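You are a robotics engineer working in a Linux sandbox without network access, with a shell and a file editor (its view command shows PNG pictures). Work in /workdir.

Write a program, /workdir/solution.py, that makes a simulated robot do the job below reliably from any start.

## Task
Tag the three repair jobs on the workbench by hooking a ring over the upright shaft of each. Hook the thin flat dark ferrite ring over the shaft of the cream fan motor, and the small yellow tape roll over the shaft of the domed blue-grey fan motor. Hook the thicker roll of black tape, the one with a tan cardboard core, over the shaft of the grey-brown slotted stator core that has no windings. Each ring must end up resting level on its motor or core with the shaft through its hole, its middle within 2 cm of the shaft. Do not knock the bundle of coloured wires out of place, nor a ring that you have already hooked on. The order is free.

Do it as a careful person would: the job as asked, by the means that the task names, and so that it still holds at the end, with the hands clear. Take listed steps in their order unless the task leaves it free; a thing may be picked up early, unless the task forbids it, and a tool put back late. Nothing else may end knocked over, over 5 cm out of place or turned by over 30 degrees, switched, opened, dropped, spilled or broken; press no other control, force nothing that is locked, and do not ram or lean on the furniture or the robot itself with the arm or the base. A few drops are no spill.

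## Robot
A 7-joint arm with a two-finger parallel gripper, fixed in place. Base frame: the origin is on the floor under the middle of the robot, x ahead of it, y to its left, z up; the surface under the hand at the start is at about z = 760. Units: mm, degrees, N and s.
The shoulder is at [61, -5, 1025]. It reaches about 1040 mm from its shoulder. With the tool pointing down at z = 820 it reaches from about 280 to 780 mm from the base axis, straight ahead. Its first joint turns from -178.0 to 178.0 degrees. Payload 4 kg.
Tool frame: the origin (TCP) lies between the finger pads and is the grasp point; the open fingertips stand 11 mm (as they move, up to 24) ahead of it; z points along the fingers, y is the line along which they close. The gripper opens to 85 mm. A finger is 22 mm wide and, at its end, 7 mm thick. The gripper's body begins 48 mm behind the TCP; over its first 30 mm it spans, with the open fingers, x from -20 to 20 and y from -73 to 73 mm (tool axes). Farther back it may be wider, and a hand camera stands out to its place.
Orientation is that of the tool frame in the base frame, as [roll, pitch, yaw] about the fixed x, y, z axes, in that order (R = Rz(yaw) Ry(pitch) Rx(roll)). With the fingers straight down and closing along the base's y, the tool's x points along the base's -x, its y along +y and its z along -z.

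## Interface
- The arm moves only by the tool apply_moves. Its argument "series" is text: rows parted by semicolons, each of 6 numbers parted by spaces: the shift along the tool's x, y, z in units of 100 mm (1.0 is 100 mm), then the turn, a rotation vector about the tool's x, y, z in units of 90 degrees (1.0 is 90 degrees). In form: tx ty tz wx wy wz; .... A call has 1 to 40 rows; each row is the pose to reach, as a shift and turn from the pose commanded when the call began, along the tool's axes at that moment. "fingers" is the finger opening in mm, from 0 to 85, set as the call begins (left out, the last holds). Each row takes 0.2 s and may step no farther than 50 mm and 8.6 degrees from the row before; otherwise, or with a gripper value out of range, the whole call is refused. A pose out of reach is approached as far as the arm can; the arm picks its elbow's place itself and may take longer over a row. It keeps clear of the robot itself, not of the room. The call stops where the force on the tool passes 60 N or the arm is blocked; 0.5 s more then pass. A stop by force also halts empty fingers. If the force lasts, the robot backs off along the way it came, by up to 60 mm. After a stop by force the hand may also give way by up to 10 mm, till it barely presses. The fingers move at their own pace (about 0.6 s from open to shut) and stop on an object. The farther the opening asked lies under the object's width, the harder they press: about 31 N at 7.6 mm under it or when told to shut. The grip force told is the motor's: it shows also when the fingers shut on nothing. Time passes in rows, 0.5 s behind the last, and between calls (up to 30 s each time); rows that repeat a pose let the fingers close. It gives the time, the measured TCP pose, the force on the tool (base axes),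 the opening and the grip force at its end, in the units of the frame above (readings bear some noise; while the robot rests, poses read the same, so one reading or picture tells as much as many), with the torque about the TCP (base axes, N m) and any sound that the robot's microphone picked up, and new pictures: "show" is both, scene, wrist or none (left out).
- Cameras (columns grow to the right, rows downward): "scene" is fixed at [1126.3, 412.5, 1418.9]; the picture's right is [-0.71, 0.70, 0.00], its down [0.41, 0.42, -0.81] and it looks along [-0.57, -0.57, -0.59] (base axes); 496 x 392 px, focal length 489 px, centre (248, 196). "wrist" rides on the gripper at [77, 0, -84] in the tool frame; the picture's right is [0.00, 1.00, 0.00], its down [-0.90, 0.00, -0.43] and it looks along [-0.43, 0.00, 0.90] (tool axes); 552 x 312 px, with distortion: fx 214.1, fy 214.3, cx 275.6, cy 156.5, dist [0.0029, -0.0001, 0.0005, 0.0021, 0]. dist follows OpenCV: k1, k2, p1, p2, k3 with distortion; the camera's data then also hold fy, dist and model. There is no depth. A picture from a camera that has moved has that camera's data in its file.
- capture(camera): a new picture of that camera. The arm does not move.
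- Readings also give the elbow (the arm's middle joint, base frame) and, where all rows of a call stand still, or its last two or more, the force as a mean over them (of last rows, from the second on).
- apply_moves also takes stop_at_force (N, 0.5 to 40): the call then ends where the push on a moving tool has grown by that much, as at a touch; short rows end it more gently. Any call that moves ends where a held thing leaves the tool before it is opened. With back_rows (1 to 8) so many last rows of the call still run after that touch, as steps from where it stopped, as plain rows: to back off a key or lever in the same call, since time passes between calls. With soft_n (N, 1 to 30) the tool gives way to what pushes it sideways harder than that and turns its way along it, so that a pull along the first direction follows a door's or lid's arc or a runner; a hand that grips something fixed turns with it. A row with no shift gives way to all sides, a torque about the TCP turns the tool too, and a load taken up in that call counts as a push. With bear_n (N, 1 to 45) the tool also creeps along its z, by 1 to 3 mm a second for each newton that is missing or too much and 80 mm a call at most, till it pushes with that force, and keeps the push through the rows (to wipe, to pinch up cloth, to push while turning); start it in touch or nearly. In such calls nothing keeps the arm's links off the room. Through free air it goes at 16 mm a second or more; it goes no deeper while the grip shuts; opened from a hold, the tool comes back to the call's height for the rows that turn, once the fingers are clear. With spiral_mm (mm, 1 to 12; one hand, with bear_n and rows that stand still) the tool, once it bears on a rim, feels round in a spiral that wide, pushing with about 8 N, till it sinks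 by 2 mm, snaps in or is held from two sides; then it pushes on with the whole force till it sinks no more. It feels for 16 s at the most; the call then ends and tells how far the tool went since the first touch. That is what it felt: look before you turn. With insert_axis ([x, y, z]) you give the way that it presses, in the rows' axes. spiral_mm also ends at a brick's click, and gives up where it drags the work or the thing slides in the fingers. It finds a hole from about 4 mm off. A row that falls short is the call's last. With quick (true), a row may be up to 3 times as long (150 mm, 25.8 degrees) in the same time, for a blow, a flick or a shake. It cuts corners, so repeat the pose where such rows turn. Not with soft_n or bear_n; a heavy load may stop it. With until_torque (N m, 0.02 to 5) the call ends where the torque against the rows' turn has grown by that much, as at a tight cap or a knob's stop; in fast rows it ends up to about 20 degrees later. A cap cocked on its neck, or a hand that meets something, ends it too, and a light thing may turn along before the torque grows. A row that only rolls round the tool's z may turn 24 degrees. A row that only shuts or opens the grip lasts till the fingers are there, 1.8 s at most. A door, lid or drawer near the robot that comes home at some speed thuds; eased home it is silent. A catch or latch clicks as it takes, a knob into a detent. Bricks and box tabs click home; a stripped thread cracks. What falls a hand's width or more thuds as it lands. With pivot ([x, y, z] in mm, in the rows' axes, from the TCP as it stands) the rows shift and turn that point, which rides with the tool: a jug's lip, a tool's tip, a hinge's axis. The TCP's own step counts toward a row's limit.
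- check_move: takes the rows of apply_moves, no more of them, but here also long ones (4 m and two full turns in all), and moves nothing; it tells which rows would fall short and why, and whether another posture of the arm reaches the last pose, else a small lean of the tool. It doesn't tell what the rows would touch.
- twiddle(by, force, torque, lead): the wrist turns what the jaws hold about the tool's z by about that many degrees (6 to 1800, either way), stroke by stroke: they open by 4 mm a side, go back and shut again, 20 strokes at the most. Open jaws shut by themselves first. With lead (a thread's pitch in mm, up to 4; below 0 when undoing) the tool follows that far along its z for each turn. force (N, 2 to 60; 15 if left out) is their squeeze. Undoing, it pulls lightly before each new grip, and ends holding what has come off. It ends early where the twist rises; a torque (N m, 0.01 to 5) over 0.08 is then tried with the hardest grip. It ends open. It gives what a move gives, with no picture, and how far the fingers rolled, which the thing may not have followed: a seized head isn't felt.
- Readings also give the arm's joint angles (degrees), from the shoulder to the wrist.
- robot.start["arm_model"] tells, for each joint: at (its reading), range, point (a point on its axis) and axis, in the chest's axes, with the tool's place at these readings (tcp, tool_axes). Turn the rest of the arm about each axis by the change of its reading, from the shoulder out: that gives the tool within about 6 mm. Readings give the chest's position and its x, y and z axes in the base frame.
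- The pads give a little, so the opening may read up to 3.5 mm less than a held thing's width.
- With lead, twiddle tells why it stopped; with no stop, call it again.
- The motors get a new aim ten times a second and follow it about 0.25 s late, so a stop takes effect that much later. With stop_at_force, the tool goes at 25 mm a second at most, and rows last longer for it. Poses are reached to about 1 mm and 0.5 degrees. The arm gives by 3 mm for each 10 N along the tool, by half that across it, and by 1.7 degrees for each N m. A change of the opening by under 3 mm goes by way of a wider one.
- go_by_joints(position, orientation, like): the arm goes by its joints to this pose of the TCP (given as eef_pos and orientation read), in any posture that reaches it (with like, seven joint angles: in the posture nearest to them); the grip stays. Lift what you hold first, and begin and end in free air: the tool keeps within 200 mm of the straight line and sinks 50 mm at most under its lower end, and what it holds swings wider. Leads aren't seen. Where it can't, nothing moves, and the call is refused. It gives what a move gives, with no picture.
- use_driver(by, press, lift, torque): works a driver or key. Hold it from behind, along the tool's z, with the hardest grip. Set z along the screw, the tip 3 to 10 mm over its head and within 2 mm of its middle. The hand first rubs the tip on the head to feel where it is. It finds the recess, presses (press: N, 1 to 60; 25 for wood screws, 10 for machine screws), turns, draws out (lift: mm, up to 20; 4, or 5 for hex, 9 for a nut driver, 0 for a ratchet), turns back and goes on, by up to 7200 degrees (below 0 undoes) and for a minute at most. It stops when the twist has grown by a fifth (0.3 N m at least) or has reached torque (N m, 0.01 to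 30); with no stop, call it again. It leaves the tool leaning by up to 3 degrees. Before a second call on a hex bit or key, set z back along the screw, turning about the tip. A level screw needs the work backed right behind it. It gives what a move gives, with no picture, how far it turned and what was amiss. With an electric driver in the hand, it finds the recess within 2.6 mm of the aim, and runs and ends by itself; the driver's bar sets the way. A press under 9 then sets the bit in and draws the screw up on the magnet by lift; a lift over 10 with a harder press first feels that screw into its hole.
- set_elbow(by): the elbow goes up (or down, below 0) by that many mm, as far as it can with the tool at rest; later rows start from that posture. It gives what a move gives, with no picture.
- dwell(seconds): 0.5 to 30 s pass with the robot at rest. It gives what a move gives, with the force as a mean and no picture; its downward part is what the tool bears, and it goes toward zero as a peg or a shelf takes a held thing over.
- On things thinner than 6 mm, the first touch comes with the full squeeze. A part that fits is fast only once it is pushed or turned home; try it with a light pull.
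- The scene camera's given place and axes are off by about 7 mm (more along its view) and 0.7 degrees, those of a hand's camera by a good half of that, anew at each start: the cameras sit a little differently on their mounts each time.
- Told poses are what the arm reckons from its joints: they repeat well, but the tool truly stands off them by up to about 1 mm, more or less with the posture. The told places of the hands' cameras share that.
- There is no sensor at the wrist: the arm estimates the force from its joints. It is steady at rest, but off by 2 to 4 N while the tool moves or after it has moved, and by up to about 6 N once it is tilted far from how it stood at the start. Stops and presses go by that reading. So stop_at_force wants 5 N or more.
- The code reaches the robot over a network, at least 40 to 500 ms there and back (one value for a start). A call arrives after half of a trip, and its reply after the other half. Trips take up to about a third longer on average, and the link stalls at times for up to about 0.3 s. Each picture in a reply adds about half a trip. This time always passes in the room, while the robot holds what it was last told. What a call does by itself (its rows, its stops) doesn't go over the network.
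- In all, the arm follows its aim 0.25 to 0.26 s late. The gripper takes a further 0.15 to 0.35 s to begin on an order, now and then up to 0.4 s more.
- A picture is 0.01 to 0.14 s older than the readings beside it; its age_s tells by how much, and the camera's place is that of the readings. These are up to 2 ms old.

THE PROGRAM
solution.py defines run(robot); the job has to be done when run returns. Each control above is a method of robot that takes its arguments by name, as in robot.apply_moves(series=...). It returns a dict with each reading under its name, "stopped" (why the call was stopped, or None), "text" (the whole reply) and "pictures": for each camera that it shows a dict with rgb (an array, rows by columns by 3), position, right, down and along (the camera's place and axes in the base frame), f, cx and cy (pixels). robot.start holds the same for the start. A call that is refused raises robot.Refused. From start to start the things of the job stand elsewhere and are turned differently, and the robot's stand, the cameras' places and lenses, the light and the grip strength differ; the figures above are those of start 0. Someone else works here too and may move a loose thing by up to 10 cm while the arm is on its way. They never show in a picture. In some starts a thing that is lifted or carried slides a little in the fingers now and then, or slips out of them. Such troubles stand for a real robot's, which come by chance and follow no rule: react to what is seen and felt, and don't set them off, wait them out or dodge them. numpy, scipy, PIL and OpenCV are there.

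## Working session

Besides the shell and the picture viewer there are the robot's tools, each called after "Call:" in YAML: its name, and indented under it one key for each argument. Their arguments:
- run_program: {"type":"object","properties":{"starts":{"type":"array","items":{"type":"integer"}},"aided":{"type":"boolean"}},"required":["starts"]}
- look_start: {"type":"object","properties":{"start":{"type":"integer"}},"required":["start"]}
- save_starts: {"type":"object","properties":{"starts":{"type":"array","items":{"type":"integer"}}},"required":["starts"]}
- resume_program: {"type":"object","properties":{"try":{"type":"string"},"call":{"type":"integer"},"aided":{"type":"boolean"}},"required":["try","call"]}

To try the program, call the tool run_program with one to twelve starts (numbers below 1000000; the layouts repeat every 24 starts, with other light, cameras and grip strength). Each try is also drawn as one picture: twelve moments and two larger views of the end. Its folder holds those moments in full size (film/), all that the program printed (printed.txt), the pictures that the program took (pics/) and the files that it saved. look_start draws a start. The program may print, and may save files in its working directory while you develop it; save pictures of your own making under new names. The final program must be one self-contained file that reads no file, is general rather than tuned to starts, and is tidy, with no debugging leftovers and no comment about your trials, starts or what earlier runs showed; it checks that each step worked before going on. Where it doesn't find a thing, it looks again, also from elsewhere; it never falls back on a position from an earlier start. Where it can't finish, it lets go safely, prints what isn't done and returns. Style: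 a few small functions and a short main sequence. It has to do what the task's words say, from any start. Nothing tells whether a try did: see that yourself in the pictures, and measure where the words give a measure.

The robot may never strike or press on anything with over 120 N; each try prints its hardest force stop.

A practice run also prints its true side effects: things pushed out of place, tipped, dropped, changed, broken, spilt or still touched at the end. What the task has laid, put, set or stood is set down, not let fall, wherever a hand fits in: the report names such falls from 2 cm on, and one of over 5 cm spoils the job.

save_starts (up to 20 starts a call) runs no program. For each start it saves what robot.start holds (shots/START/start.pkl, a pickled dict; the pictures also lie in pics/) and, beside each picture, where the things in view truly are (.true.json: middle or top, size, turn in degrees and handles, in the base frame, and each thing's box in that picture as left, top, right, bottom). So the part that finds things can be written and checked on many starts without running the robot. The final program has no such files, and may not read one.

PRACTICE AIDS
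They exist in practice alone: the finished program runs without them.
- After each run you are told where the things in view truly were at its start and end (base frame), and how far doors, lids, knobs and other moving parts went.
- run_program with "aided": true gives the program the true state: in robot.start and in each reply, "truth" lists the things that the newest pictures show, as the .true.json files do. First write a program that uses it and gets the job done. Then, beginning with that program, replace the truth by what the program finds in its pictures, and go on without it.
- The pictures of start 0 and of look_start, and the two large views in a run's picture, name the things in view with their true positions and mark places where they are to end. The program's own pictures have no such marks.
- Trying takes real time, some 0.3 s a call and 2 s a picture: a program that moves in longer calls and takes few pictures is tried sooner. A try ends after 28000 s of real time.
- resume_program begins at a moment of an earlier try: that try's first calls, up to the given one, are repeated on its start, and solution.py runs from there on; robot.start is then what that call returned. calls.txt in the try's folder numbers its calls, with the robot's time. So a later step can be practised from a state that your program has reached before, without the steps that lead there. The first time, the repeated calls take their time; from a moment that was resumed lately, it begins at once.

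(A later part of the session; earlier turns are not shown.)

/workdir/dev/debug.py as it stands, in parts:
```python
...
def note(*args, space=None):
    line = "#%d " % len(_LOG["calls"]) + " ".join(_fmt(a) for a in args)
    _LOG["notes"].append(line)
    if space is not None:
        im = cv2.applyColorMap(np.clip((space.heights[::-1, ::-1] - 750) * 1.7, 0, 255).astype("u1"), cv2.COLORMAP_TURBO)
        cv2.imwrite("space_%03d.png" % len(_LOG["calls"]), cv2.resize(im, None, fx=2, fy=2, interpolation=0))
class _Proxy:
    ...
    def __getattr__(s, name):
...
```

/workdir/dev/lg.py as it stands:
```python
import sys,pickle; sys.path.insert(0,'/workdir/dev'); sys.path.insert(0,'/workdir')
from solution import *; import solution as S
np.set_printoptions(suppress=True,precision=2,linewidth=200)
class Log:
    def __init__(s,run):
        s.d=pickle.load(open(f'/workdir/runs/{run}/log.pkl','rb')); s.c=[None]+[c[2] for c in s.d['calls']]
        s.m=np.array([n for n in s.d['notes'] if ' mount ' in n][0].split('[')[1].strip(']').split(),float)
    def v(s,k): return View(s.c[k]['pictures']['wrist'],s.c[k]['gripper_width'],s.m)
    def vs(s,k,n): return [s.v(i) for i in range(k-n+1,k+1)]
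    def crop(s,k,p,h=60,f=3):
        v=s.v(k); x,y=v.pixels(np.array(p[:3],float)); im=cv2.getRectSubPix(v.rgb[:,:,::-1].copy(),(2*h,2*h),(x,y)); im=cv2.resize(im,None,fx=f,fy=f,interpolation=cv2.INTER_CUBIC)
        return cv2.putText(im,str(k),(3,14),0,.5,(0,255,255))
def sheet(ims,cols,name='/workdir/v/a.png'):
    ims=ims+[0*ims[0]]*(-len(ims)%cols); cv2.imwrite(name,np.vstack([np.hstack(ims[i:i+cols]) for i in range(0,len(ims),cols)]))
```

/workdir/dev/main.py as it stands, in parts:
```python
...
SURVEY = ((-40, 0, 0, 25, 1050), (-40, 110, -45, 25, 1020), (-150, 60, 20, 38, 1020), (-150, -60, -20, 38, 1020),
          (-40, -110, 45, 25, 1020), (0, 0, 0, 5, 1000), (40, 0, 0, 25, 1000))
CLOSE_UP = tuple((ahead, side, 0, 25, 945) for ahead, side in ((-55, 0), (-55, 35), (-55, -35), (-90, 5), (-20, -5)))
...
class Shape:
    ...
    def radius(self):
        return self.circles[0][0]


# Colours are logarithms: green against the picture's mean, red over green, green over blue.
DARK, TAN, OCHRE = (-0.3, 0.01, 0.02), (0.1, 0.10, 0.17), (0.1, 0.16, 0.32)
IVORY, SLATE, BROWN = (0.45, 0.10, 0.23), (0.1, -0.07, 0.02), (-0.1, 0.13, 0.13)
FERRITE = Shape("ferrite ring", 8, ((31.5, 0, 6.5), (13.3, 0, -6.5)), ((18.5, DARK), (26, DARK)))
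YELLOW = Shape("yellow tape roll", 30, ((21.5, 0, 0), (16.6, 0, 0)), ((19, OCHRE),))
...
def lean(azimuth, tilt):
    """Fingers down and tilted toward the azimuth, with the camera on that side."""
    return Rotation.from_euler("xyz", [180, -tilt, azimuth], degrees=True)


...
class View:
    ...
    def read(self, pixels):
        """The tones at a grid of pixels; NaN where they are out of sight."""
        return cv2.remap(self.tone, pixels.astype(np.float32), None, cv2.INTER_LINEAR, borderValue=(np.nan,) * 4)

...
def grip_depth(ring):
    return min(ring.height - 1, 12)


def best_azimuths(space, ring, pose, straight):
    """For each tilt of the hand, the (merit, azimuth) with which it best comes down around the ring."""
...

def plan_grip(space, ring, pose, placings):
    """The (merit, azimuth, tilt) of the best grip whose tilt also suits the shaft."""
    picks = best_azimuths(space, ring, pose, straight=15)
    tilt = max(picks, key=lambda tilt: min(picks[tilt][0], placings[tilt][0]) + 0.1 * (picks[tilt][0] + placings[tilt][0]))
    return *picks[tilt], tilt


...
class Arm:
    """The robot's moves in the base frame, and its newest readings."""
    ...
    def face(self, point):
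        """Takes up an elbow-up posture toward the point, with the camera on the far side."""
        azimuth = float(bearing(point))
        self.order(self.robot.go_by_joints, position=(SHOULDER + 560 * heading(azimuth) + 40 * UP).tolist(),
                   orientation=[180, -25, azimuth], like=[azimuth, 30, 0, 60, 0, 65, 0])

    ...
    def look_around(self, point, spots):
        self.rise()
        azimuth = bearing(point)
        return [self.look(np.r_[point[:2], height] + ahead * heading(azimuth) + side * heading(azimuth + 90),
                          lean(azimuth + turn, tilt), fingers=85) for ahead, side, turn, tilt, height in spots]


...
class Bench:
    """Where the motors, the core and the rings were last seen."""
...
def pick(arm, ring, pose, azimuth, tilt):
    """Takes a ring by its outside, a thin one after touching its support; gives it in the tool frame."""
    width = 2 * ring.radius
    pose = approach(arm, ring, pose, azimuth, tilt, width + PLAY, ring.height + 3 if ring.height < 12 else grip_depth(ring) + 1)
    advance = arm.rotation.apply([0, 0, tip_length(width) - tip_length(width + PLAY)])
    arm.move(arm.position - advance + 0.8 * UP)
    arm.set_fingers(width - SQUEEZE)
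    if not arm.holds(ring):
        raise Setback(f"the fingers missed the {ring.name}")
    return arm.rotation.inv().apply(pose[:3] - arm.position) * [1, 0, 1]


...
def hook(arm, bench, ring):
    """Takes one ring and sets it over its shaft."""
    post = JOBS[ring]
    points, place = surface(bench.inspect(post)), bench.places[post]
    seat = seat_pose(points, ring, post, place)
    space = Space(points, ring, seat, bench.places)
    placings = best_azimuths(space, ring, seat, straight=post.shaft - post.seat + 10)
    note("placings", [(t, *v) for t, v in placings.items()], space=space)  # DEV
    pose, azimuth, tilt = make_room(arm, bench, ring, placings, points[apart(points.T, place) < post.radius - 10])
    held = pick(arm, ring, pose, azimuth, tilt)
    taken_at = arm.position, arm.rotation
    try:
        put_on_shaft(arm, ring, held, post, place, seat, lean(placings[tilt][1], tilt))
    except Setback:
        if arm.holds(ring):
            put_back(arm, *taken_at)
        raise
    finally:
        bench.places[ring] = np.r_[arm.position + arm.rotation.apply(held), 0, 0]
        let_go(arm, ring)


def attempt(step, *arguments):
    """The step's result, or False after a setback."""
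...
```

```bash
cd /workdir; python3 - <<'E'
s=open('dev/main.py').read()
s=s.replace("""        return self.circles[0][0]
""","""        return self.circles[0][0]

    @property
    def thin(self):
        return self.height < 12
""")
s=s.replace("ring.height + 3 if ring.height < 12 else grip_depth(ring) + 1)","grip_depth(ring) + (4 if ring.thin else 1))")
s=s.replace('''def plan_grip(space''','''def plan_placings(space, ring, post, seat):
    """For each tilt of the grip, the hand's (merit, azimuth, tilt) at the shaft: a thin ring may go on aslant."""
    best = best_azimuths(space, ring, seat, straight=post.shaft - post.seat + 10)
    return {tilt: max((best[tilt + slant][0] - slant / 2, best[tilt + slant][1], tilt + slant)
                      for slant in (0, 5 * ring.thin) if tilt + slant in best) for tilt in best}


def plan_grip(space''')
s=s.replace("""    placings = best_azimuths(space, ring, seat, straight=post.shaft - post.seat + 10)
    note""","""    placings = plan_placings(space, ring, post, seat)
    note""")
s=s.replace("lean(placings[tilt][1], tilt))","lean(*placings[tilt][1:]))")
open('dev/main.py','w').write(s)
E
cp dev/main.py dev/main_v12.py
cat > dev/drop.py <<'E'

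# ---- forced drop of one ring (development only)
_DROP = YELLOW
_rng = np.random.default_rng()
_P0 = _Proxy
class _Proxy(_P0):
    def __init__(s, robot):
        _P0.__init__(s, robot); s._left = int(np.random.default_rng(int(robot.start["pictures"]["scene"]["rgb"].sum())).integers(2, 26)); s._held = False
    def apply_moves(s, **kw):
        call = _P0.__getattr__(s, "apply_moves")
        rows = kw["series"].split(";")
        if s._held and s._left is not None and "fingers" not in kw:
            if len(rows) >= s._left:
                call(series=";".join(rows[:s._left])); s._left = None
                rep = dict(call(series="0 0 0 0 0 0;" * 5 + "0 0 0 0 0 0", fingers=2 * _DROP.radius + 6))
                note("DROP at", rep["eef_pos"]); rep["stopped"] = "the held thing left the tool"; s._held = False
                return rep
            s._left -= len(rows)
        rep = call(**kw)
        s._held = abs(rep["gripper_width"] - 2 * _DROP.radius + 1) < 4 and rep["grip_force"] > 8
        return rep
def _run(robot):
    arm = Arm(robot); bench = Bench(arm); arm.face(bench.middle)
    attempt(hook, arm, bench, _DROP)
    for k in range(_MORE):
        if attempt(bench.is_hooked, _DROP): break
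        attempt(hook, arm, bench, _DROP)
    if not _MORE:
        arm.look_around(bench.places[_DROP], CLOSE_UP); arm.look_around(bench.places[_DROP], SURVEY)
E
cat > dev/build.sh <<'E'
#!/bin/sh
cd /workdir
if [ "$1" = final ]; then grep -v '# DEV$' dev/main.py > solution.py
elif [ "$1" = drop ]; then cat dev/main.py dev/debug.py dev/drop.py > solution.py; echo "_DROP = $2; _MORE = $3" >> solution.py
else cat dev/main.py dev/debug.py > solution.py; fi
python3 -c "import ast;ast.parse(open('solution.py').read())" && wc -l solution.py
E
sh dev/build.sh drop YELLOW 0
```

```text
790 solution.py
```

Call:
run_program:
  starts: [24,25,27,29,30,31,32,33]

```text
start 24: the program ran to its end; ended at 108 s after 41 calls; force stops 0; side effects: tape roll tipped; tape roll on the floor; tape roll was dropped, not set down; picture: runs/013_start24/film.png
truly, at the start (base frame, mm): ferrite ring middle [805.0, 41.0, 767.0], turned 90.0 degrees; cream fan motor middle [828.0, -247.0, 809.0], turned 90.0 degrees; yellow tape roll middle [910.0, -14.0, 788.0], turned 90.0 degrees; grey fan motor middle [802.0, -81.0, 809.0], turned 90.0 degrees; insulating tape middle [650.0, -87.0, 773.0], turned 18.0 degrees; bare stator core middle [640.0, 100.0, 830.0], turned 90.0 degrees; lead wire bundle middle [848.0, -162.0, 816.0], turned 18.0 degrees; grey motor cover middle [653.0, -245.0, 778.0], turned 90.0 degrees
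truly, at the end (base frame, mm): ferrite ring middle [805.0, 41.0, 767.0], turned 90.0 degrees; cream fan motor middle [828.0, -247.0, 809.0], turned 90.0 degrees; grey fan motor middle [802.0, -81.0, 809.0], turned 90.0 degrees; insulating tape middle [650.0, -87.0, 773.0], turned 18.0 degrees; bare stator core middle [640.0, 100.0, 830.0], turned 90.0 degrees; lead wire bundle middle [848.0, -162.0, 816.0], turned 18.0 degrees; grey motor shaft middle [810.0, -96.0, 870.0], turned to 0.2 degrees (shut 0.0, open 360.0); paper press lever middle [994.0, -100.0, 813.0], turned to -0.0 degrees (shut 0.0, open 31.0); grey oilstone middle [902.0, -28.0, 766.0], turned 175.0 degrees; green long-nose pliers middle [912.0, 5.0, 767.0], turned 169.0 degrees; steel punch middle [906.0, -58.0, 765.0], turned 168.0 degrees; green long-nose pliers handle middle [914.0, 18.0, 765.0], turned to -0.0 degrees (shut 2.0, open -22.0); curved glass sleeve middle [949.0, -58.0, 768.0]; slot paper press middle [960.0, -107.0, 793.0], turned 90.0 degrees; paper scrap middle [919.0, -85.0, 760.0], turned 40.0 degrees; insulating film offcut middle [880.0, -111.0, 760.0], turned 90.0 degrees
truly, parts that move: grey motor shaft turns from 0 (shut) to 360 (open) degrees: 0.1 at the start, 0.1 to 0.2 on the way, 0.2 at the end; cream motor shaft turns from 0 (shut) to 360 (open) degrees: -0 at the start, -0 to -0 on the way, -0 at the end; green long-nose pliers handle turns from 2 (shut) to -22 (open) degrees: -0 at the start, -0 to -0 on the way, -0 at the end; paper press lever turns from 0 (shut) to 31 (open) degrees: -0 at the start, -0 to -0 on the way, -0 at the end; fan stand spindle turns from 0 (shut) to 360 (open) degrees: -0 at the start, -0 to -0 on the way, -0 at the end
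Setback: the held thing left the tool

start 25: the program ran to its end; ended at 110 s after 41 calls; force stops 0; side effects: tape roll was dropped, not set down; picture: runs/013_start25/film.png
truly, at the start (base frame, mm): ferrite ring middle [755.0, -109.0, 767.0], turned 90.0 degrees; cream fan motor middle [778.0, -397.0, 809.0], turned 90.0 degrees; yellow tape roll middle [860.0, -164.0, 788.0], turned 90.0 degrees; grey fan motor middle [752.0, -231.0, 809.0], turned 90.0 degrees; insulating tape middle [548.0, -262.0, 772.0], turned 71.0 degrees; bare stator core middle [590.0, -50.0, 830.0], turned 90.0 degrees; lead wire bundle middle [798.0, -312.0, 816.0], turned 18.0 degrees; wooden stator holder middle [590.0, -50.0, 788.0], turned 90.0 degrees; grey motor shaft middle [760.0, -246.0, 870.0], turned to 0.1 degrees (shut 0.0, open 360.0); grey motor cover middle [603.0, -395.0, 778.0], turned 90.0 degrees
truly, at the end (base frame, mm): ferrite ring middle [755.0, -109.0, 767.0], turned 90.0 degrees; cream fan motor middle [778.0, -397.0, 809.0], turned 90.0 degrees; yellow tape roll middle [853.0, -163.0, 788.0], turned 83.0 degrees; grey fan motor middle [752.0, -231.0, 809.0], turned 90.0 degrees; insulating tape middle [548.0, -262.0, 772.0], turned 71.0 degrees; bare stator core middle [590.0, -50.0, 830.0], turned 90.0 degrees; lead wire bundle middle [798.0, -312.0, 816.0], turned 18.0 degrees; grey motor shaft middle [760.0, -246.0, 870.0], turned to 0.2 degrees (shut 0.0, open 360.0); paper press lever middle [944.0, -250.0, 813.0], turned to -0.0 degrees (shut 0.0, open 31.0); green long-nose pliers middle [862.0, -145.0, 767.0], turned 169.0 degrees; grey oilstone middle [852.0, -178.0, 766.0], turned 175.0 degrees; green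 long-nose pliers handle middle [865.0, -132.0, 765.0], turned to -0.0 degrees (shut 2.0, open -22.0); steel punch middle [856.0, -208.0, 765.0], turned 168.0 degrees; curved glass sleeve middle [899.0, -208.0, 768.0]; slot paper press middle [910.0, -257.0, 793.0], turned 90.0 degrees; slot paper middle [924.0, -189.0, 761.0], turned 78.0 degrees
truly, parts that move: grey motor shaft turns from 0 (shut) to 360 (open) degrees: 0.1 at the start, 0.1 to 0.2 on the way, 0.2 at the end; cream motor shaft turns from 0 (shut) to 360 (open) degrees: -0 at the start, -0 to -0 on the way, -0 at the end; green long-nose pliers handle turns from 2 (shut) to -22 (open) degrees: -0 at the start, -0 to -0 on the way, -0 at the end; paper press lever turns from 0 (shut) to 31 (open) degrees: -0 at the start, -0 to -0 on the way, -0 at the end; fan stand spindle turns from 0 (shut) to 360 (open) degrees: -0 at the start, -0 to -0 on the way, -0 at the end
Setback: the held thing left the tool

start 27: the program ran to its end; ended at 125 s after 41 calls; force stops 0; side effects: tape roll tipped; tape roll was dropped, not set down; picture: runs/013_start27/film.png
truly, at the start (base frame, mm): ferrite ring middle [755.0, 291.0, 767.0], turned 90.0 degrees; cream fan motor middle [778.0, 3.0, 809.0], turned 90.0 degrees; yellow tape roll middle [860.0, 236.0, 788.0], turned 90.0 degrees; grey fan motor middle [752.0, 169.0, 809.0], turned 90.0 degrees; insulating tape middle [611.0, 167.0, 773.0], turned 102.0 degrees; bare stator core middle [590.0, 350.0, 830.0], turned 90.0 degrees; lead wire bundle middle [798.0, 88.0, 816.0], turned 18.0 degrees; grey motor cover middle [603.0, 5.0, 778.0], turned 90.0 degrees; wooden stator holder middle [590.0, 350.0, 788.0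], turned 90.0 degrees; grey motor shaft middle [760.0, 154.0, 870.0], turned to 0.1 degrees (shut 0.0, open 360.0); cardboard sheet middle [661.0, 73.0, 762.0], turned 90.0 degrees; cream motor shaft middle [778.0, 3.0, 868.0], turned to -0.0 degrees (shut 0.0, open 360.0); green motor cover middle [575.0, -125.0, 778.0], turned 90.0 degrees
truly, at the end (base frame, mm): ferrite ring middle [755.0, 291.0, 767.0], turned 90.0 degrees; cream fan motor middle [778.0, 3.0, 809.0], turned 90.0 degrees; grey fan motor middle [752.0, 169.0, 809.0], turned 90.0 degrees; insulating tape middle [611.0, 167.0, 773.0], turned 102.0 degrees; bare stator core middle [590.0, 350.0, 830.0], turned 90.0 degrees; lead wire bundle middle [798.0, 88.0, 816.0], turned 18.0 degrees; grey motor shaft middle [760.0, 154.0, 870.0], turned to 0.1 degrees (shut 0.0, open 360.0); paper press lever middle [944.0, 150.0, 813.0], turned to -0.0 degrees (shut 0.0, open 31.0); grey oilstone middle [852.0, 222.0, 766.0], turned 175.0 degrees; green long-nose pliers middle [862.0, 255.0, 767.0], turned 169.0 degrees; steel punch middle [856.0, 192.0, 765.0], turned 168.0 degrees; green long-nose pliers handle middle [864.0, 268.0, 765.0], turned to -0.0 degrees (shut 2.0, open -22.0); curved glass sleeve middle [898.0, 192.0, 768.0]; slot paper press middle [909.0, 143.0, 793.0], turned 90.0 degrees; paper scrap middle [869.0, 165.0, 760.0], turned 40.0 degrees; slot paper middle [924.0, 211.0, 761.0], turned 78.0 degrees
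truly, parts that move: grey motor shaft turns from 0 (shut) to 360 (open) degrees: 0.1 at the start, 0.1 to 0.1 on the way, 0.1 at the end; cream motor shaft turns from 0 (shut) to 360 (open) degrees: -0 at the start, -0 to -0 on the way, -0 at the end; green long-nose pliers handle turns from 2 (shut) to -22 (open) degrees: -0 at the start, -0 to -0 on the way, -0 at the end; paper press lever turns from 0 (shut) to 31 (open) degrees: -0 at the start, -0 to -0 on the way, -0 at the end
Setback: the held thing left the tool

start 29: the program ran to its end; ended at 111 s after 42 calls; force stops 0; side effects: tape roll was dropped, not set down; picture: runs/013_start29/film.png
truly, at the start (base frame, mm): ferrite ring middle [755.0, 291.0, 767.0], turned 90.0 degrees; cream fan motor middle [778.0, 3.0, 809.0], turned 90.0 degrees; yellow tape roll middle [860.0, 236.0, 788.0], turned 90.0 degrees; grey fan motor middle [752.0, 169.0, 809.0], turned 90.0 degrees; insulating tape middle [600.0, 234.0, 773.0], turned 98.0 degrees; bare stator core middle [590.0, 350.0, 830.0], turned 90.0 degrees; lead wire bundle middle [798.0, 88.0, 816.0], turned 18.0 degrees; green motor cover middle [575.0, -125.0, 778.0], turned 90.0 degrees; grey motor cover middle [603.0, 5.0, 778.0], turned 90.0 degrees
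truly, at the end (base frame, mm): ferrite ring middle [755.0, 291.0, 767.0], turned 90.0 degrees; cream fan motor middle [778.0, 3.0, 809.0], turned 90.0 degrees; yellow tape roll middle [751.0, 173.0, 871.0], turned 16.0 degrees; grey fan motor middle [752.0, 169.0, 809.0], turned 90.0 degrees; insulating tape middle [600.0, 234.0, 773.0], turned 98.0 degrees; bare stator core middle [590.0, 350.0, 830.0], turned 90.0 degrees; lead wire bundle middle [798.0, 88.0, 816.0], turned 18.0 degrees; grey motor shaft middle [760.0, 154.0, 870.0], turned to 0.1 degrees (shut 0.0, open 360.0); cream motor shaft middle [778.0, 3.0, 868.0], turned to -0.0 degrees (shut 0.0, open 360.0); paper press lever middle [944.0, 150.0, 813.0], turned to -0.0 degrees (shut 0.0, open 31.0); steel punch middle [856.0, 192.0, 765.0], turned 168.0 degrees; grey oilstone middle [852.0, 222.0, 766.0], turned 175.0 degrees; insulating film offcut middle [830.0, 139.0, 760.0], turned 90.0 degrees; slot paper press middle [909.0, 143.0, 793.0], turned 90.0 degrees; green long-nose pliers middle [862.0, 255.0, 767.0], turned 169.0 degrees; paper scrap middle [869.0, 165.0, 760.0], turned 40.0 degrees
truly, parts that move: grey motor shaft turns from 0 (shut) to 360 (open) degrees: 0.1 at the start, 0.1 to 0.1 on the way, 0.1 at the end; cream motor shaft turns from 0 (shut) to 360 (open) degrees: -0 at the start, -0 to -0 on the way, -0 at the end; green long-nose pliers handle turns from 2 (shut) to -22 (open) degrees: -0 at the start, -0.1 to -0 on the way, -0.1 at the end; paper press lever turns from 0 (shut) to 31 (open) degrees: -0 at the start, -0 to -0 on the way, -0 at the end
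Setback: the held thing left the tool

start 30: the program ran to its end; ended at 100 s after 41 calls; force stops 0; side effects: tape roll was dropped, not set down; picture: runs/013_start30/film.png
truly, at the start (base frame, mm): ferrite ring middle [805.0, 41.0, 767.0], turned 90.0 degrees; cream fan motor middle [828.0, -247.0, 809.0], turned 90.0 degrees; yellow tape roll middle [910.0, -14.0, 788.0], turned 90.0 degrees; grey fan motor middle [802.0, -81.0, 809.0], turned 90.0 degrees; insulating tape middle [619.0, -27.0, 772.0], turned -173.0 degrees; bare stator core middle [640.0, 100.0, 830.0], turned 90.0 degrees; lead wire bundle middle [848.0, -162.0, 816.0], turned 18.0 degrees; wooden stator holder middle [640.0, 100.0, 788.0], turned 90.0 degrees; grey motor cover middle [653.0, -245.0, 778.0], turned 90.0 degrees; grey motor shaft middle [810.0, -96.0, 870.0], turned to 0.1 degrees (shut 0.0, open 360.0); cardboard sheet middle [711.0, -177.0, 762.0], turned 90.0 degrees; blue screw tray middle [555.0, 285.0, 771.0], turned 90.0 degrees
truly, at the end (base frame, mm): ferrite ring middle [805.0, 41.0, 767.0], turned 90.0 degrees; cream fan motor middle [828.0, -247.0, 809.0], turned 90.0 degrees; yellow tape roll middle [923.0, -39.0, 787.0], turned 68.0 degrees; grey fan motor middle [802.0, -81.0, 809.0], turned 90.0 degrees; insulating tape middle [619.0, -27.0, 772.0], turned -173.0 degrees; bare stator core middle [640.0, 100.0, 830.0], turned 90.0 degrees; lead wire bundle middle [848.0, -162.0, 816.0], turned 18.0 degrees; grey motor shaft middle [810.0, -96.0, 870.0], turned to 0.1 degrees (shut 0.0, open 360.0); green long-nose pliers middle [912.0, 5.0, 767.0], turned 169.0 degrees; grey oilstone middle [902.0, -28.0, 766.0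], turned 175.0 degrees; paper press lever middle [994.0, -100.0, 813.0], turned to -0.0 degrees (shut 0.0, open 31.0); green long-nose pliers handle middle [915.0, 18.0, 765.0], turned to -0.0 degrees (shut 2.0, open -22.0); steel punch middle [906.0, -58.0, 765.0], turned 168.0 degrees; curved glass sleeve middle [949.0, -58.0, 768.0]; slot paper press middle [960.0, -107.0, 793.0], turned 90.0 degrees; club hammer middle [891.0, 72.0, 778.0], turned -34.0 degrees
truly, parts that move: grey motor shaft turns from 0 (shut) to 360 (open) degrees: 0.1 at the start, 0.1 to 0.1 on the way, 0.1 at the end; cream motor shaft turns from 0 (shut) to 360 (open) degrees: -0 at the start, -0 to -0 on the way, -0 at the end; green long-nose pliers handle turns from 2 (shut) to -22 (open) degrees: -0 at the start, -0 to -0 on the way, -0 at the end; paper press lever turns from 0 (shut) to 31 (open) degrees: -0 at the start, -0 to -0 on the way, -0 at the end; fan stand spindle turns from 0 (shut) to 360 (open) degrees: -0 at the start, -0 to -0 on the way, -0 at the end
Setback: the held thing left the tool

start 31: the program ran to its end; ended at 109 s after 41 calls; force stops 0; side effects: tape roll was dropped, not set down; picture: runs/013_start31/film.png
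truly, at the start (base frame, mm): ferrite ring middle [755.0, 290.0, 767.0], turned 90.0 degrees; cream fan motor middle [778.0, 3.0, 809.0], turned 90.0 degrees; yellow tape roll middle [860.0, 236.0, 788.0], turned 90.0 degrees; grey fan motor middle [752.0, 169.0, 809.0], turned 90.0 degrees; insulating tape middle [588.0, 247.0, 772.0], turned -99.0 degrees; bare stator core middle [590.0, 350.0, 830.0], turned 90.0 degrees; lead wire bundle middle [798.0, 88.0, 816.0], turned 18.0 degrees; grey motor cover middle [603.0, 5.0, 778.0], turned 90.0 degrees; cardboard sheet middle [661.0, 73.0, 762.0], turned 90.0 degrees; green motor cover middle [575.0, -125.0, 778.0], turned 90.0 degrees; grey motor shaft middle [760.0, 154.0, 870.0], turned to 0.1 degrees (shut 0.0, open 360.0); cream motor shaft middle [778.0, 3.0, 868.0], turned to -0.0 degrees (shut 0.0, open 360.0); wooden stator holder middle [590.0, 350.0, 788.0], turned 90.0 degrees; white polybag middle [679.0, -151.0, 771.0], its own corners [[738.0, -183.0, 763.0], [724.0, -85.0, 773.0], [611.0, -100.0, 773.0], [637.0, -220.0, 768.0]], 78% lying open
truly, at the end (base frame, mm): ferrite ring middle [755.0, 290.0, 767.0], turned 90.0 degrees; cream fan motor middle [778.0, 3.0, 809.0], turned 90.0 degrees; yellow tape roll middle [803.0, 272.0, 784.0], turned -77.0 degrees; grey fan motor middle [752.0, 169.0, 809.0], turned 90.0 degrees; insulating tape middle [588.0, 247.0, 772.0], turned -99.0 degrees; bare stator core middle [590.0, 350.0, 830.0], turned 90.0 degrees; lead wire bundle middle [798.0, 88.0, 816.0], turned 18.0 degrees; grey motor shaft middle [760.0, 153.0, 870.0], turned to 0.1 degrees (shut 0.0, open 360.0); paper press lever middle [944.0, 150.0, 813.0], turned to -0.0 degrees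 (shut 0.0, open 31.0); grey oilstone middle [852.0, 222.0, 766.0], turned 175.0 degrees; steel punch middle [856.0, 192.0, 765.0], turned 168.0 degrees; slot paper press middle [909.0, 142.0, 793.0], turned 90.0 degrees; green long-nose pliers middle [862.0, 255.0, 767.0], turned 169.0 degrees; curved glass sleeve middle [899.0, 192.0, 768.0]; green long-nose pliers handle middle [865.0, 268.0, 765.0], turned to -0.0 degrees (shut 2.0, open -22.0); paper scrap middle [869.0, 164.0, 760.0], turned 40.0 degrees
truly, parts that move: grey motor shaft turns from 0 (shut) to 360 (open) degrees: 0.1 at the start, 0.1 to 0.1 on the way, 0.1 at the end; cream motor shaft turns from 0 (shut) to 360 (open) degrees: -0 at the start, -0 to -0 on the way, -0 at the end; green long-nose pliers handle turns from 2 (shut) to -22 (open) degrees: -0 at the start, -0 to -0 on the way, -0 at the end; paper press lever turns from 0 (shut) to 31 (open) degrees: -0 at the start, -0 to -0 on the way, -0 at the end
Setback: the held thing left the tool

start 32: the program ran to its end; ended at 119 s after 41 calls; force stops 0; side effects: tape roll tipped; tape roll on the floor; tape roll was dropped, not set down; picture: runs/013_start32/film.png
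truly, at the start (base frame, mm): ferrite ring middle [755.0, 291.0, 767.0], turned 90.0 degrees; cream fan motor middle [778.0, 3.0, 809.0], turned 90.0 degrees; yellow tape roll middle [860.0, 236.0, 788.0], turned 90.0 degrees; grey fan motor middle [752.0, 169.0, 809.0], turned 90.0 degrees; insulating tape middle [568.0, 219.0, 772.0], turned -163.0 degrees; bare stator core middle [590.0, 350.0, 830.0], turned 90.0 degrees; lead wire bundle middle [798.0, 88.0, 816.0], turned 18.0 degrees; wooden stator holder middle [590.0, 350.0, 788.0], turned 90.0 degrees; blue screw tray middle [505.0, 535.0, 771.0], turned 90.0 degrees; test board switch middle [521.0, 645.0, 816.0], turned to -0.0 degrees (shut 0.0, open 44.0)
truly, at the end (base frame, mm): ferrite ring middle [755.0, 291.0, 767.0], turned 90.0 degrees; cream fan motor middle [778.0, 3.0, 809.0], turned 90.0 degrees; grey fan motor middle [752.0, 169.0, 809.0], turned 90.0 degrees; insulating tape middle [568.0, 219.0, 772.0], turned -163.0 degrees; bare stator core middle [590.0, 350.0, 830.0], turned 90.0 degrees; lead wire bundle middle [798.0, 88.0, 816.0], turned 18.0 degrees; grey motor shaft middle [760.0, 154.0, 870.0], turned to 0.1 degrees (shut 0.0, open 360.0); paper press lever middle [944.0, 150.0, 813.0], turned to -0.0 degrees (shut 0.0, open 31.0); grey oilstone middle [852.0, 222.0, 766.0], turned 175.0 degrees; steel punch middle [856.0, 192.0, 765.0], turned 168.0 degrees; cream motor shaft middle [778.0, 3.0, 868.0], turned to -0.0 degrees (shut 0.0, open 360.0); slot paper press middle [909.0, 143.0, 793.0], turned 90.0 degrees; green long-nose pliers middle [862.0, 255.0, 767.0], turned 169.0 degrees; curved glass sleeve middle [898.0, 192.0, 768.0]; paper scrap middle [869.0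, 165.0, 760.0], turned 40.0 degrees; insulating film offcut middle [830.0, 139.0, 760.0], turned 90.0 degrees
truly, parts that move: test board switch turns from 0 (shut) to 44 (open) degrees: -0 at the start, -0 to -0 on the way, -0 at the end; grey motor shaft turns from 0 (shut) to 360 (open) degrees: 0.1 at the start, 0.1 to 0.1 on the way, 0.1 at the end; cream motor shaft turns from 0 (shut) to 360 (open) degrees: -0 at the start, -0 to -0 on the way, -0 at the end; green long-nose pliers handle turns from 2 (shut) to -22 (open) degrees: -0 at the start, -0 to 0.2 on the way, 0.2 at the end; paper press lever turns from 0 (shut) to 31 (open) degrees: -0 at the start, -0 to -0 on the way, -0 at the end
Setback: the held thing left the tool

start 33: the program ran to its end; ended at 115 s after 41 calls; force stops 0; side effects: none; picture: runs/013_start33/film.png
truly, at the start (base frame, mm): ferrite ring middle [755.0, 291.0, 767.0], turned 90.0 degrees; cream fan motor middle [778.0, 3.0, 809.0], turned 90.0 degrees; yellow tape roll middle [860.0, 236.0, 788.0], turned 90.0 degrees; grey fan motor middle [752.0, 169.0, 809.0], turned 90.0 degrees; insulating tape middle [590.0, 238.0, 772.0], turned 66.0 degrees; bare stator core middle [590.0, 350.0, 830.0], turned 90.0 degrees; lead wire bundle middle [798.0, 88.0, 816.0], turned 18.0 degrees; green motor cover middle [575.0, -125.0, 778.0], turned 90.0 degrees; grey motor cover middle [603.0, 5.0, 778.0], turned 90.0 degrees; cardboard sheet middle [661.0, 73.0, 762.0], turned 90.0 degrees; cream motor shaft middle [778.0, 3.0, 868.0], turned to -0.0 degrees (shut 0.0, open 360.0); white polybag middle [679.0, -150.0, 771.0], its own corners [[738.0, -182.0, 763.0], [724.0, -85.0, 773.0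], [611.0, -100.0, 773.0], [637.0, -220.0, 768.0]], 78% lying open; grey motor shaft middle [760.0, 154.0, 870.0], turned to 0.1 degrees (shut 0.0, open 360.0)
truly, at the end (base frame, mm): ferrite ring middle [755.0, 291.0, 767.0], turned 90.0 degrees; cream fan motor middle [778.0, 3.0, 809.0], turned 90.0 degrees; yellow tape roll middle [746.0, 174.0, 883.0], turned 69.0 degrees; grey fan motor middle [752.0, 169.0, 809.0], turned 90.0 degrees; insulating tape middle [590.0, 238.0, 772.0], turned 66.0 degrees; bare stator core middle [590.0, 350.0, 830.0], turned 90.0 degrees; lead wire bundle middle [798.0, 88.0, 816.0], turned 18.0 degrees; grey motor shaft middle [760.0, 154.0, 870.0], turned to 0.0 degrees (shut 0.0, open 360.0); cream motor shaft middle [778.0, 3.0, 868.0], turned to -0.0 degrees (shut 0.0, open 360.0); paper press lever middle [944.0, 150.0, 813.0], turned to -0.0 degrees (shut 0.0, open 31.0); steel punch middle [856.0, 192.0, 765.0], turned 168.0 degrees; grey oilstone middle [852.0, 222.0, 766.0], turned 175.0 degrees; insulating film offcut middle [830.0, 139.0, 760.0], turned 90.0 degrees; slot paper press middle [909.0, 143.0, 793.0], turned 90.0 degrees; green long-nose pliers middle [862.0, 255.0, 767.0], turned 169.0 degrees; paper scrap middle [869.0, 165.0, 760.0], turned 40.0 degrees
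truly, parts that move: cream motor shaft turns from 0 (shut) to 360 (open) degrees: -0 at the start, -0 to -0 on the way, -0 at the end; grey motor shaft turns from 0 (shut) to 360 (open) degrees: 0.1 at the start, 0 to 0.2 on the way, 0 at the end; green long-nose pliers handle turns from 2 (shut) to -22 (open) degrees: -0 at the start, -0 to -0 on the way, -0 at the end; paper press lever turns from 0 (shut) to 31 (open) degrees: -0 at the start, -0 to -0 on the way, -0 at the end
Setback: the held thing left the tool
```

```bash
cd /workdir; grep -H DROP runs/013*/notes.txt | cut -c1-100; grep -H "find yellow" runs/013*/notes.txt | cut -c1-130 | awk 'NR%3==1'; cat > dev/t15.py <<'E'
from lg import *
ims=[]
for s in (24,27,32,31,30,33):
    L=Log(f'013_start{s}'); ims.append(L.v(len(L.c)-7).rgb[:,:,::-1])
sheet(ims,2)
E
cd dev; python3 t15.py; tail -3 ../solution.py
```

```text
runs/013_start24/notes.txt:#28 DROP at [854.9 -31.8 969.4]
runs/013_start25/notes.txt:#27 DROP at [ 850.6 -164.7  911.5]
runs/013_start27/notes.txt:#28 DROP at [830.9 223.5 970. ]
runs/013_start29/notes.txt:#29 DROP at [749.4 175.  950.9]
runs/013_start30/notes.txt:#27 DROP at [897.4 -13.7 892.8]
runs/013_start31/notes.txt:#28 DROP at [791.  199.4 971.4]
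runs/013_start32/notes.txt:#28 DROP at [777.3 192.6 970.7]
runs/013_start33/notes.txt:#28 DROP at [756.6 179.8 967.9]
runs/013_start24/notes.txt:#8 find yellow tape roll 0.7 1. [910.37 -13.35 802.1    0.09  -0.02]
runs/013_start25/notes.txt:#8 find yellow tape roll 0.72 1. [ 858.9  -164.65  800.74    0.2     0.03]
runs/013_start27/notes.txt:#8 find yellow tape roll 0.69 1. [859.48 236.72 801.78   0.1    0.01]
runs/013_start29/notes.txt:#8 find yellow tape roll 0.68 1. [859.69 235.55 801.18   0.06  -0.04]
runs/013_start30/notes.txt:#8 find yellow tape roll 0.67 0.99 [909.43 -13.73 802.     0.12   0.01]
runs/013_start31/notes.txt:#8 find yellow tape roll 0.67 1. [859.86 235.49 802.65   0.33   0.03]
runs/013_start32/notes.txt:#8 find yellow tape roll 0.64 1. [859.99 236.2  802.74   0.36   0.01]
runs/013_start33/notes.txt:#8 find yellow tape roll 0.68 1. [860.31 236.32 801.24   0.37   0.05]
    if not _MORE:
        arm.look_around(bench.places[_DROP], CLOSE_UP); arm.look_around(bench.places[_DROP], SURVEY)
_DROP = YELLOW; _MORE = 0
```

View /workdir/v/a.png

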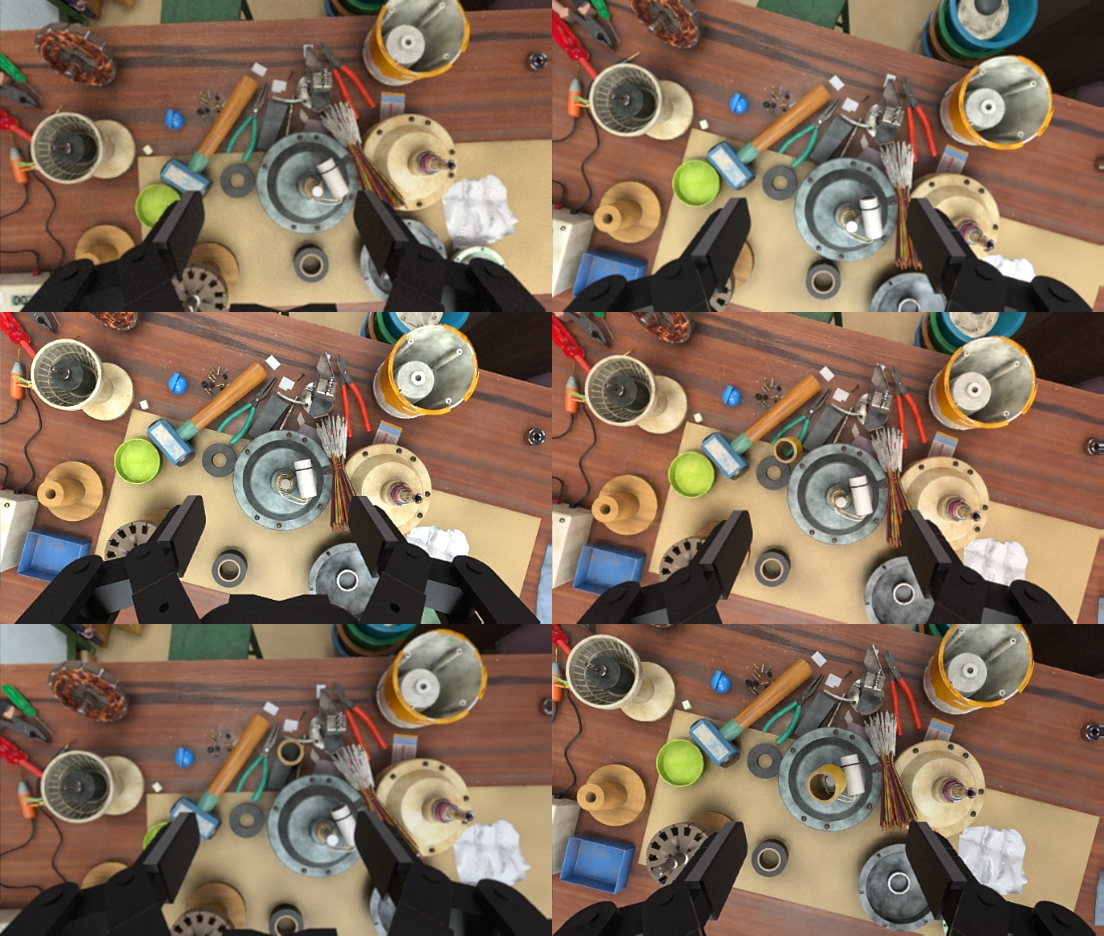

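```bash
cd /workdir; sh dev/build.sh drop YELLOW 3
```

```text
790 solution.py
```

Call:
run_program:
  starts: [30,31,33,34]

```text
start 30: the program ran to its end; ended at 82 s after 31 calls; force stops 0; side effects: tape roll was dropped, not set down; picture: runs/014_start30/film.png
truly, at the start (base frame, mm): ferrite ring middle [805.0, 41.0, 767.0], turned 90.0 degrees; cream fan motor middle [828.0, -247.0, 809.0], turned 90.0 degrees; yellow tape roll middle [910.0, -14.0, 788.0], turned 90.0 degrees; grey fan motor middle [802.0, -81.0, 809.0], turned 90.0 degrees; insulating tape middle [619.0, -27.0, 772.0], turned -173.0 degrees; bare stator core middle [640.0, 100.0, 830.0], turned 90.0 degrees; lead wire bundle middle [848.0, -162.0, 816.0], turned 18.0 degrees; wooden stator holder middle [640.0, 100.0, 788.0], turned 90.0 degrees; grey motor cover middle [653.0, -245.0, 778.0], turned 90.0 degrees; grey motor shaft middle [810.0, -96.0, 870.0], turned to 0.1 degrees (shut 0.0, open 360.0); cardboard sheet middle [711.0, -177.0, 762.0], turned 90.0 degrees; blue screw tray middle [555.0, 285.0, 771.0], turned 90.0 degrees
truly, at the end (base frame, mm): ferrite ring middle [805.0, 41.0, 767.0], turned 90.0 degrees; cream fan motor middle [828.0, -247.0, 809.0], turned 90.0 degrees; yellow tape roll middle [800.0, -77.0, 871.0], turned 15.0 degrees; grey fan motor middle [802.0, -81.0, 809.0], turned 90.0 degrees; insulating tape middle [619.0, -27.0, 772.0], turned -173.0 degrees; bare stator core middle [640.0, 100.0, 830.0], turned 90.0 degrees; lead wire bundle middle [848.0, -162.0, 816.0], turned 18.0 degrees; grey motor shaft middle [810.0, -96.0, 870.0], turned to 0.1 degrees (shut 0.0, open 360.0); cream motor shaft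 middle [828.0, -247.0, 868.0], turned to -0.0 degrees (shut 0.0, open 360.0); cardboard sheet middle [711.0, -177.0, 762.0], turned 90.0 degrees; insulating film offcut middle [880.0, -111.0, 760.0], turned 90.0 degrees; grey motor cover middle [653.0, -245.0, 778.0], turned 90.0 degrees; steel punch middle [906.0, -58.0, 765.0], turned 168.0 degrees; grey oilstone middle [902.0, -28.0, 766.0], turned 175.0 degrees; paper scrap middle [919.0, -85.0, 760.0], turned 40.0 degrees; green long-nose pliers middle [912.0, 5.0, 767.0], turned 169.0 degrees
truly, parts that move: grey motor shaft turns from 0 (shut) to 360 (open) degrees: 0.1 at the start, 0.1 to 0.1 on the way, 0.1 at the end; cream motor shaft turns from 0 (shut) to 360 (open) degrees: -0 at the start, -0 to -0 on the way, -0 at the end; green long-nose pliers handle turns from 2 (shut) to -22 (open) degrees: -0 at the start, -0 to -0 on the way, -0 at the end; paper press lever turns from 0 (shut) to 31 (open) degrees: -0 at the start, -0 to -0 on the way, -0 at the end
Setback: the held thing left the tool

start 31: the program ran to its end; ended at 144 s after 55 calls; force stops 0; side effects: none; picture: runs/014_start31/film.png
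truly, at the start (base frame, mm): ferrite ring middle [755.0, 290.0, 767.0], turned 90.0 degrees; cream fan motor middle [778.0, 3.0, 809.0], turned 90.0 degrees; yellow tape roll middle [860.0, 236.0, 788.0], turned 90.0 degrees; grey fan motor middle [752.0, 169.0, 809.0], turned 90.0 degrees; insulating tape middle [588.0, 247.0, 772.0], turned -99.0 degrees; bare stator core middle [590.0, 350.0, 830.0], turned 90.0 degrees; lead wire bundle middle [798.0, 88.0, 816.0], turned 18.0 degrees; grey motor cover middle [603.0, 5.0, 778.0], turned 90.0 degrees; cardboard sheet middle [661.0, 73.0, 762.0], turned 90.0 degrees; green motor cover middle [575.0, -125.0, 778.0], turned 90.0 degrees; grey motor shaft middle [760.0, 154.0, 870.0], turned to 0.1 degrees (shut 0.0, open 360.0); cream motor shaft middle [778.0, 3.0, 868.0], turned to -0.0 degrees (shut 0.0, open 360.0); wooden stator holder middle [590.0, 350.0, 788.0], turned 90.0 degrees; white polybag middle [679.0, -151.0, 771.0], its own corners [[738.0, -183.0, 763.0], [724.0, -85.0, 773.0], [611.0, -100.0, 773.0], [637.0, -220.0, 768.0]], 78% lying open
truly, at the end (base frame, mm): ferrite ring middle [755.0, 290.0, 767.0], turned 90.0 degrees; cream fan motor middle [778.0, 3.0, 809.0], turned 90.0 degrees; yellow tape roll middle [750.0, 172.0, 871.0], turned 6.0 degrees; grey fan motor middle [752.0, 169.0, 809.0], turned 90.0 degrees; insulating tape middle [588.0, 247.0, 772.0], turned -99.0 degrees; bare stator core middle [590.0, 350.0, 830.0], turned 90.0 degrees; lead wire bundle middle [798.0, 88.0, 816.0], turned 18.0 degrees; grey motor shaft middle [759.0, 153.0, 870.0], turned to -3.7 degrees (shut 0.0, open 360.0); cream motor shaft middle [778.0, 3.0, 868.0], turned to -0.0 degrees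 (shut 0.0, open 360.0); cardboard sheet middle [661.0, 73.0, 762.0], turned 90.0 degrees; insulating film offcut middle [830.0, 139.0, 760.0], turned 90.0 degrees; grey motor cover middle [603.0, 5.0, 778.0], turned 90.0 degrees; steel punch middle [856.0, 192.0, 765.0], turned 168.0 degrees; paper scrap middle [869.0, 164.0, 760.0], turned 40.0 degrees; grey oilstone middle [852.0, 222.0, 766.0], turned 175.0 degrees; slot paper press middle [909.0, 142.0, 793.0], turned 90.0 degrees
truly, parts that move: grey motor shaft turns from 0 (shut) to 360 (open) degrees: 0.1 at the start, -4.1 to 0.1 on the way, -3.7 at the end; cream motor shaft turns from 0 (shut) to 360 (open) degrees: -0 at the start, -0 to -0 on the way, -0 at the end; green long-nose pliers handle turns from 2 (shut) to -22 (open) degrees: -0 at the start, -0 to -0 on the way, -0 at the end; paper press lever turns from 0 (shut) to 31 (open) degrees: -0 at the start, -0 to -0 on the way, -0 at the end
Setback: the held thing left the tool

start 33: the program ran to its end; ended at 270 s after 87 calls; force stops 0; side effects: tape roll tipped; black tape is still touched; tape roll was dropped, not set down; picture: runs/014_start33/film.png
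truly, at the start (base frame, mm): ferrite ring middle [755.0, 291.0, 767.0], turned 90.0 degrees; cream fan motor middle [778.0, 3.0, 809.0], turned 90.0 degrees; yellow tape roll middle [860.0, 236.0, 788.0], turned 90.0 degrees; grey fan motor middle [752.0, 169.0, 809.0], turned 90.0 degrees; insulating tape middle [590.0, 238.0, 772.0], turned 66.0 degrees; bare stator core middle [590.0, 350.0, 830.0], turned 90.0 degrees; lead wire bundle middle [798.0, 88.0, 816.0], turned 18.0 degrees; green motor cover middle [575.0, -125.0, 778.0], turned 90.0 degrees; grey motor cover middle [603.0, 5.0, 778.0], turned 90.0 degrees; cardboard sheet middle [661.0, 73.0, 762.0], turned 90.0 degrees; cream motor shaft middle [778.0, 3.0, 868.0], turned to -0.0 degrees (shut 0.0, open 360.0); white polybag middle [679.0, -150.0, 771.0], its own corners [[738.0, -182.0, 763.0], [724.0, -85.0, 773.0], [611.0, -100.0, 773.0], [637.0, -220.0, 768.0]], 78% lying open; grey motor shaft middle [760.0, 154.0, 870.0], turned to 0.1 degrees (shut 0.0, open 360.0)
truly, at the end (base frame, mm): ferrite ring middle [755.0, 291.0, 767.0], turned 90.0 degrees; cream fan motor middle [778.0, 3.0, 809.0], turned 90.0 degrees; yellow tape roll middle [876.0, 175.0, 786.0], turned -107.0 degrees; grey fan motor middle [752.0, 169.0, 809.0], turned 90.0 degrees; insulating tape middle [591.0, 239.0, 773.0], turned 66.0 degrees; bare stator core middle [590.0, 350.0, 830.0], turned 90.0 degrees; lead wire bundle middle [798.0, 88.0, 816.0], turned 18.0 degrees; wooden stator holder middle [590.0, 350.0, 788.0], turned 90.0 degrees; cardboard sheet middle [661.0, 73.0, 762.0], turned 90.0 degrees; grey motor shaft middle [760.0, 154.0, 870.0], turned to 0.1 degrees (shut 0.0, open 360.0); club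 hammer middle [841.0, 322.0, 778.0], turned -34.0 degrees; grey motor cover middle [603.0, 5.0, 778.0], turned 90.0 degrees; green plastic lid middle [715.0, 430.0, 771.0], turned 90.0 degrees; insulating film offcut middle [830.0, 139.0, 760.0], turned 90.0 degrees; green long-nose pliers middle [862.0, 255.0, 767.0], turned 169.0 degrees; grey oilstone middle [852.0, 222.0, 766.0], turned 175.0 degrees
truly, parts that move: cream motor shaft turns from 0 (shut) to 360 (open) degrees: -0 at the start, -0 to -0 on the way, -0 at the end; grey motor shaft turns from 0 (shut) to 360 (open) degrees: 0.1 at the start, 0.1 to 0.1 on the way, 0.1 at the end; green long-nose pliers handle turns from 2 (shut) to -22 (open) degrees: -0 at the start, -0 to -0 on the way, -0 at the end; paper press lever turns from 0 (shut) to 31 (open) degrees: -0 at the start, -0 to -0 on the way, -0 at the end
Setback: the held thing left the tool
Setback: the fingers met something over the yellow tape roll
Setback: the fingers met something over the yellow tape roll
Setback: the fingers met something over the yellow tape roll

start 34: the program ran to its end; ended at 306 s after 95 calls; force stops 0; side effects: tape roll tipped; tape roll on the floor; tape roll was dropped, not set down; picture: runs/014_start34/film.png
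truly, at the start (base frame, mm): ferrite ring middle [755.0, -110.0, 767.0], turned 90.0 degrees; cream fan motor middle [778.0, -397.0, 809.0], turned 90.0 degrees; yellow tape roll middle [860.0, -164.0, 788.0], turned 90.0 degrees; grey fan motor middle [752.0, -231.0, 809.0], turned 90.0 degrees; insulating tape middle [589.0, -202.0, 772.0], turned -112.0 degrees; bare stator core middle [590.0, -50.0, 830.0], turned 90.0 degrees; lead wire bundle middle [798.0, -312.0, 816.0], turned 18.0 degrees; test board switch middle [521.0, 245.0, 816.0], turned to -0.0 degrees (shut 0.0, open 44.0); blue screw tray middle [505.0, 135.0, 771.0], turned 90.0 degrees; clear light bulb middle [520.0, 345.0, 871.0], turned 90.0 degrees; wooden stator holder middle [630.0, 135.0, 785.0], turned 90.0 degrees; wooden stator holder middle [590.0, -50.0, 788.0], turned 90.0 degrees; green plastic lid middle [715.0, 30.0, 771.0], turned 90.0 degrees; fan stand spindle middle [823.0, 129.0, 844.0], turned to -0.0 degrees (shut 0.0, open 360.0); black probe lead middle [725.0, 246.0, 762.0]; orange probe's lead middle [679.0, 311.0, 763.0]
truly, at the end (base frame, mm): ferrite ring middle [755.0, -110.0, 767.0], turned 90.0 degrees; cream fan motor middle [778.0, -397.0, 809.0], turned 90.0 degrees; grey fan motor middle [752.0, -231.0, 809.0], turned 90.0 degrees; insulating tape middle [565.0, -286.0, 773.0], turned -113.0 degrees; bare stator core middle [590.0, -50.0, 830.0], turned 90.0 degrees; lead wire bundle middle [798.0, -312.0, 816.0], turned 18.0 degrees; grey motor cover middle [603.0, -395.0, 778.0], turned 90.0 degrees; cardboard sheet middle [661.0, -327.0, 762.0], turned 90.0 degrees; grey motor shaft middle [760.0, -246.0, 870.0], turned to 0.2 degrees (shut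 0.0, open 360.0); cream motor shaft middle [778.0, -397.0, 868.0], turned to -0.0 degrees (shut 0.0, open 360.0); green motor cover middle [575.0, -525.0, 778.0], turned 90.0 degrees; wooden stator holder middle [590.0, -50.0, 788.0], turned 90.0 degrees; insulating film offcut middle [830.0, -261.0, 760.0], turned 90.0 degrees; white polybag middle [678.0, -551.0, 770.0], its own corners [[739.0, -584.0, 763.0], [724.0, -483.0, 773.0], [609.0, -500.0, 773.0], [636.0, -621.0, 770.0]], 81% lying open; steel punch middle [856.0, -208.0, 765.0], turned 168.0 degrees; grey oilstone middle [852.0, -178.0, 766.0], turned 175.0 degrees
truly, parts that move: test board switch turns from 0 (shut) to 44 (open) degrees: -0 at the start, -0 to -0 on the way, -0 at the end; fan stand spindle turns from 0 (shut) to 360 (open) degrees: -0 at the start, -0 to -0 on the way, -0 at the end; grey motor shaft turns from 0 (shut) to 360 (open) degrees: 0.1 at the start, 0.1 to 0.2 on the way, 0.2 at the end; cream motor shaft turns from 0 (shut) to 360 (open) degrees: -0 at the start, -0 to -0 on the way, -0 at the end; green long-nose pliers handle turns from 2 (shut) to -22 (open) degrees: -0 at the start, -0.1 to 0.1 on the way, 0.1 at the end; paper press lever turns from 0 (shut) to 31 (open) degrees: -0 at the start, -0 to -0 on the way, -0 at the end
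Setback: the held thing left the tool
Setback: stopped in row 1: the held thing left the tool; the commanded pose is now the measured one
Setback: the fingers missed the yellow tape roll
Setback: the yellow tape roll has moved
```

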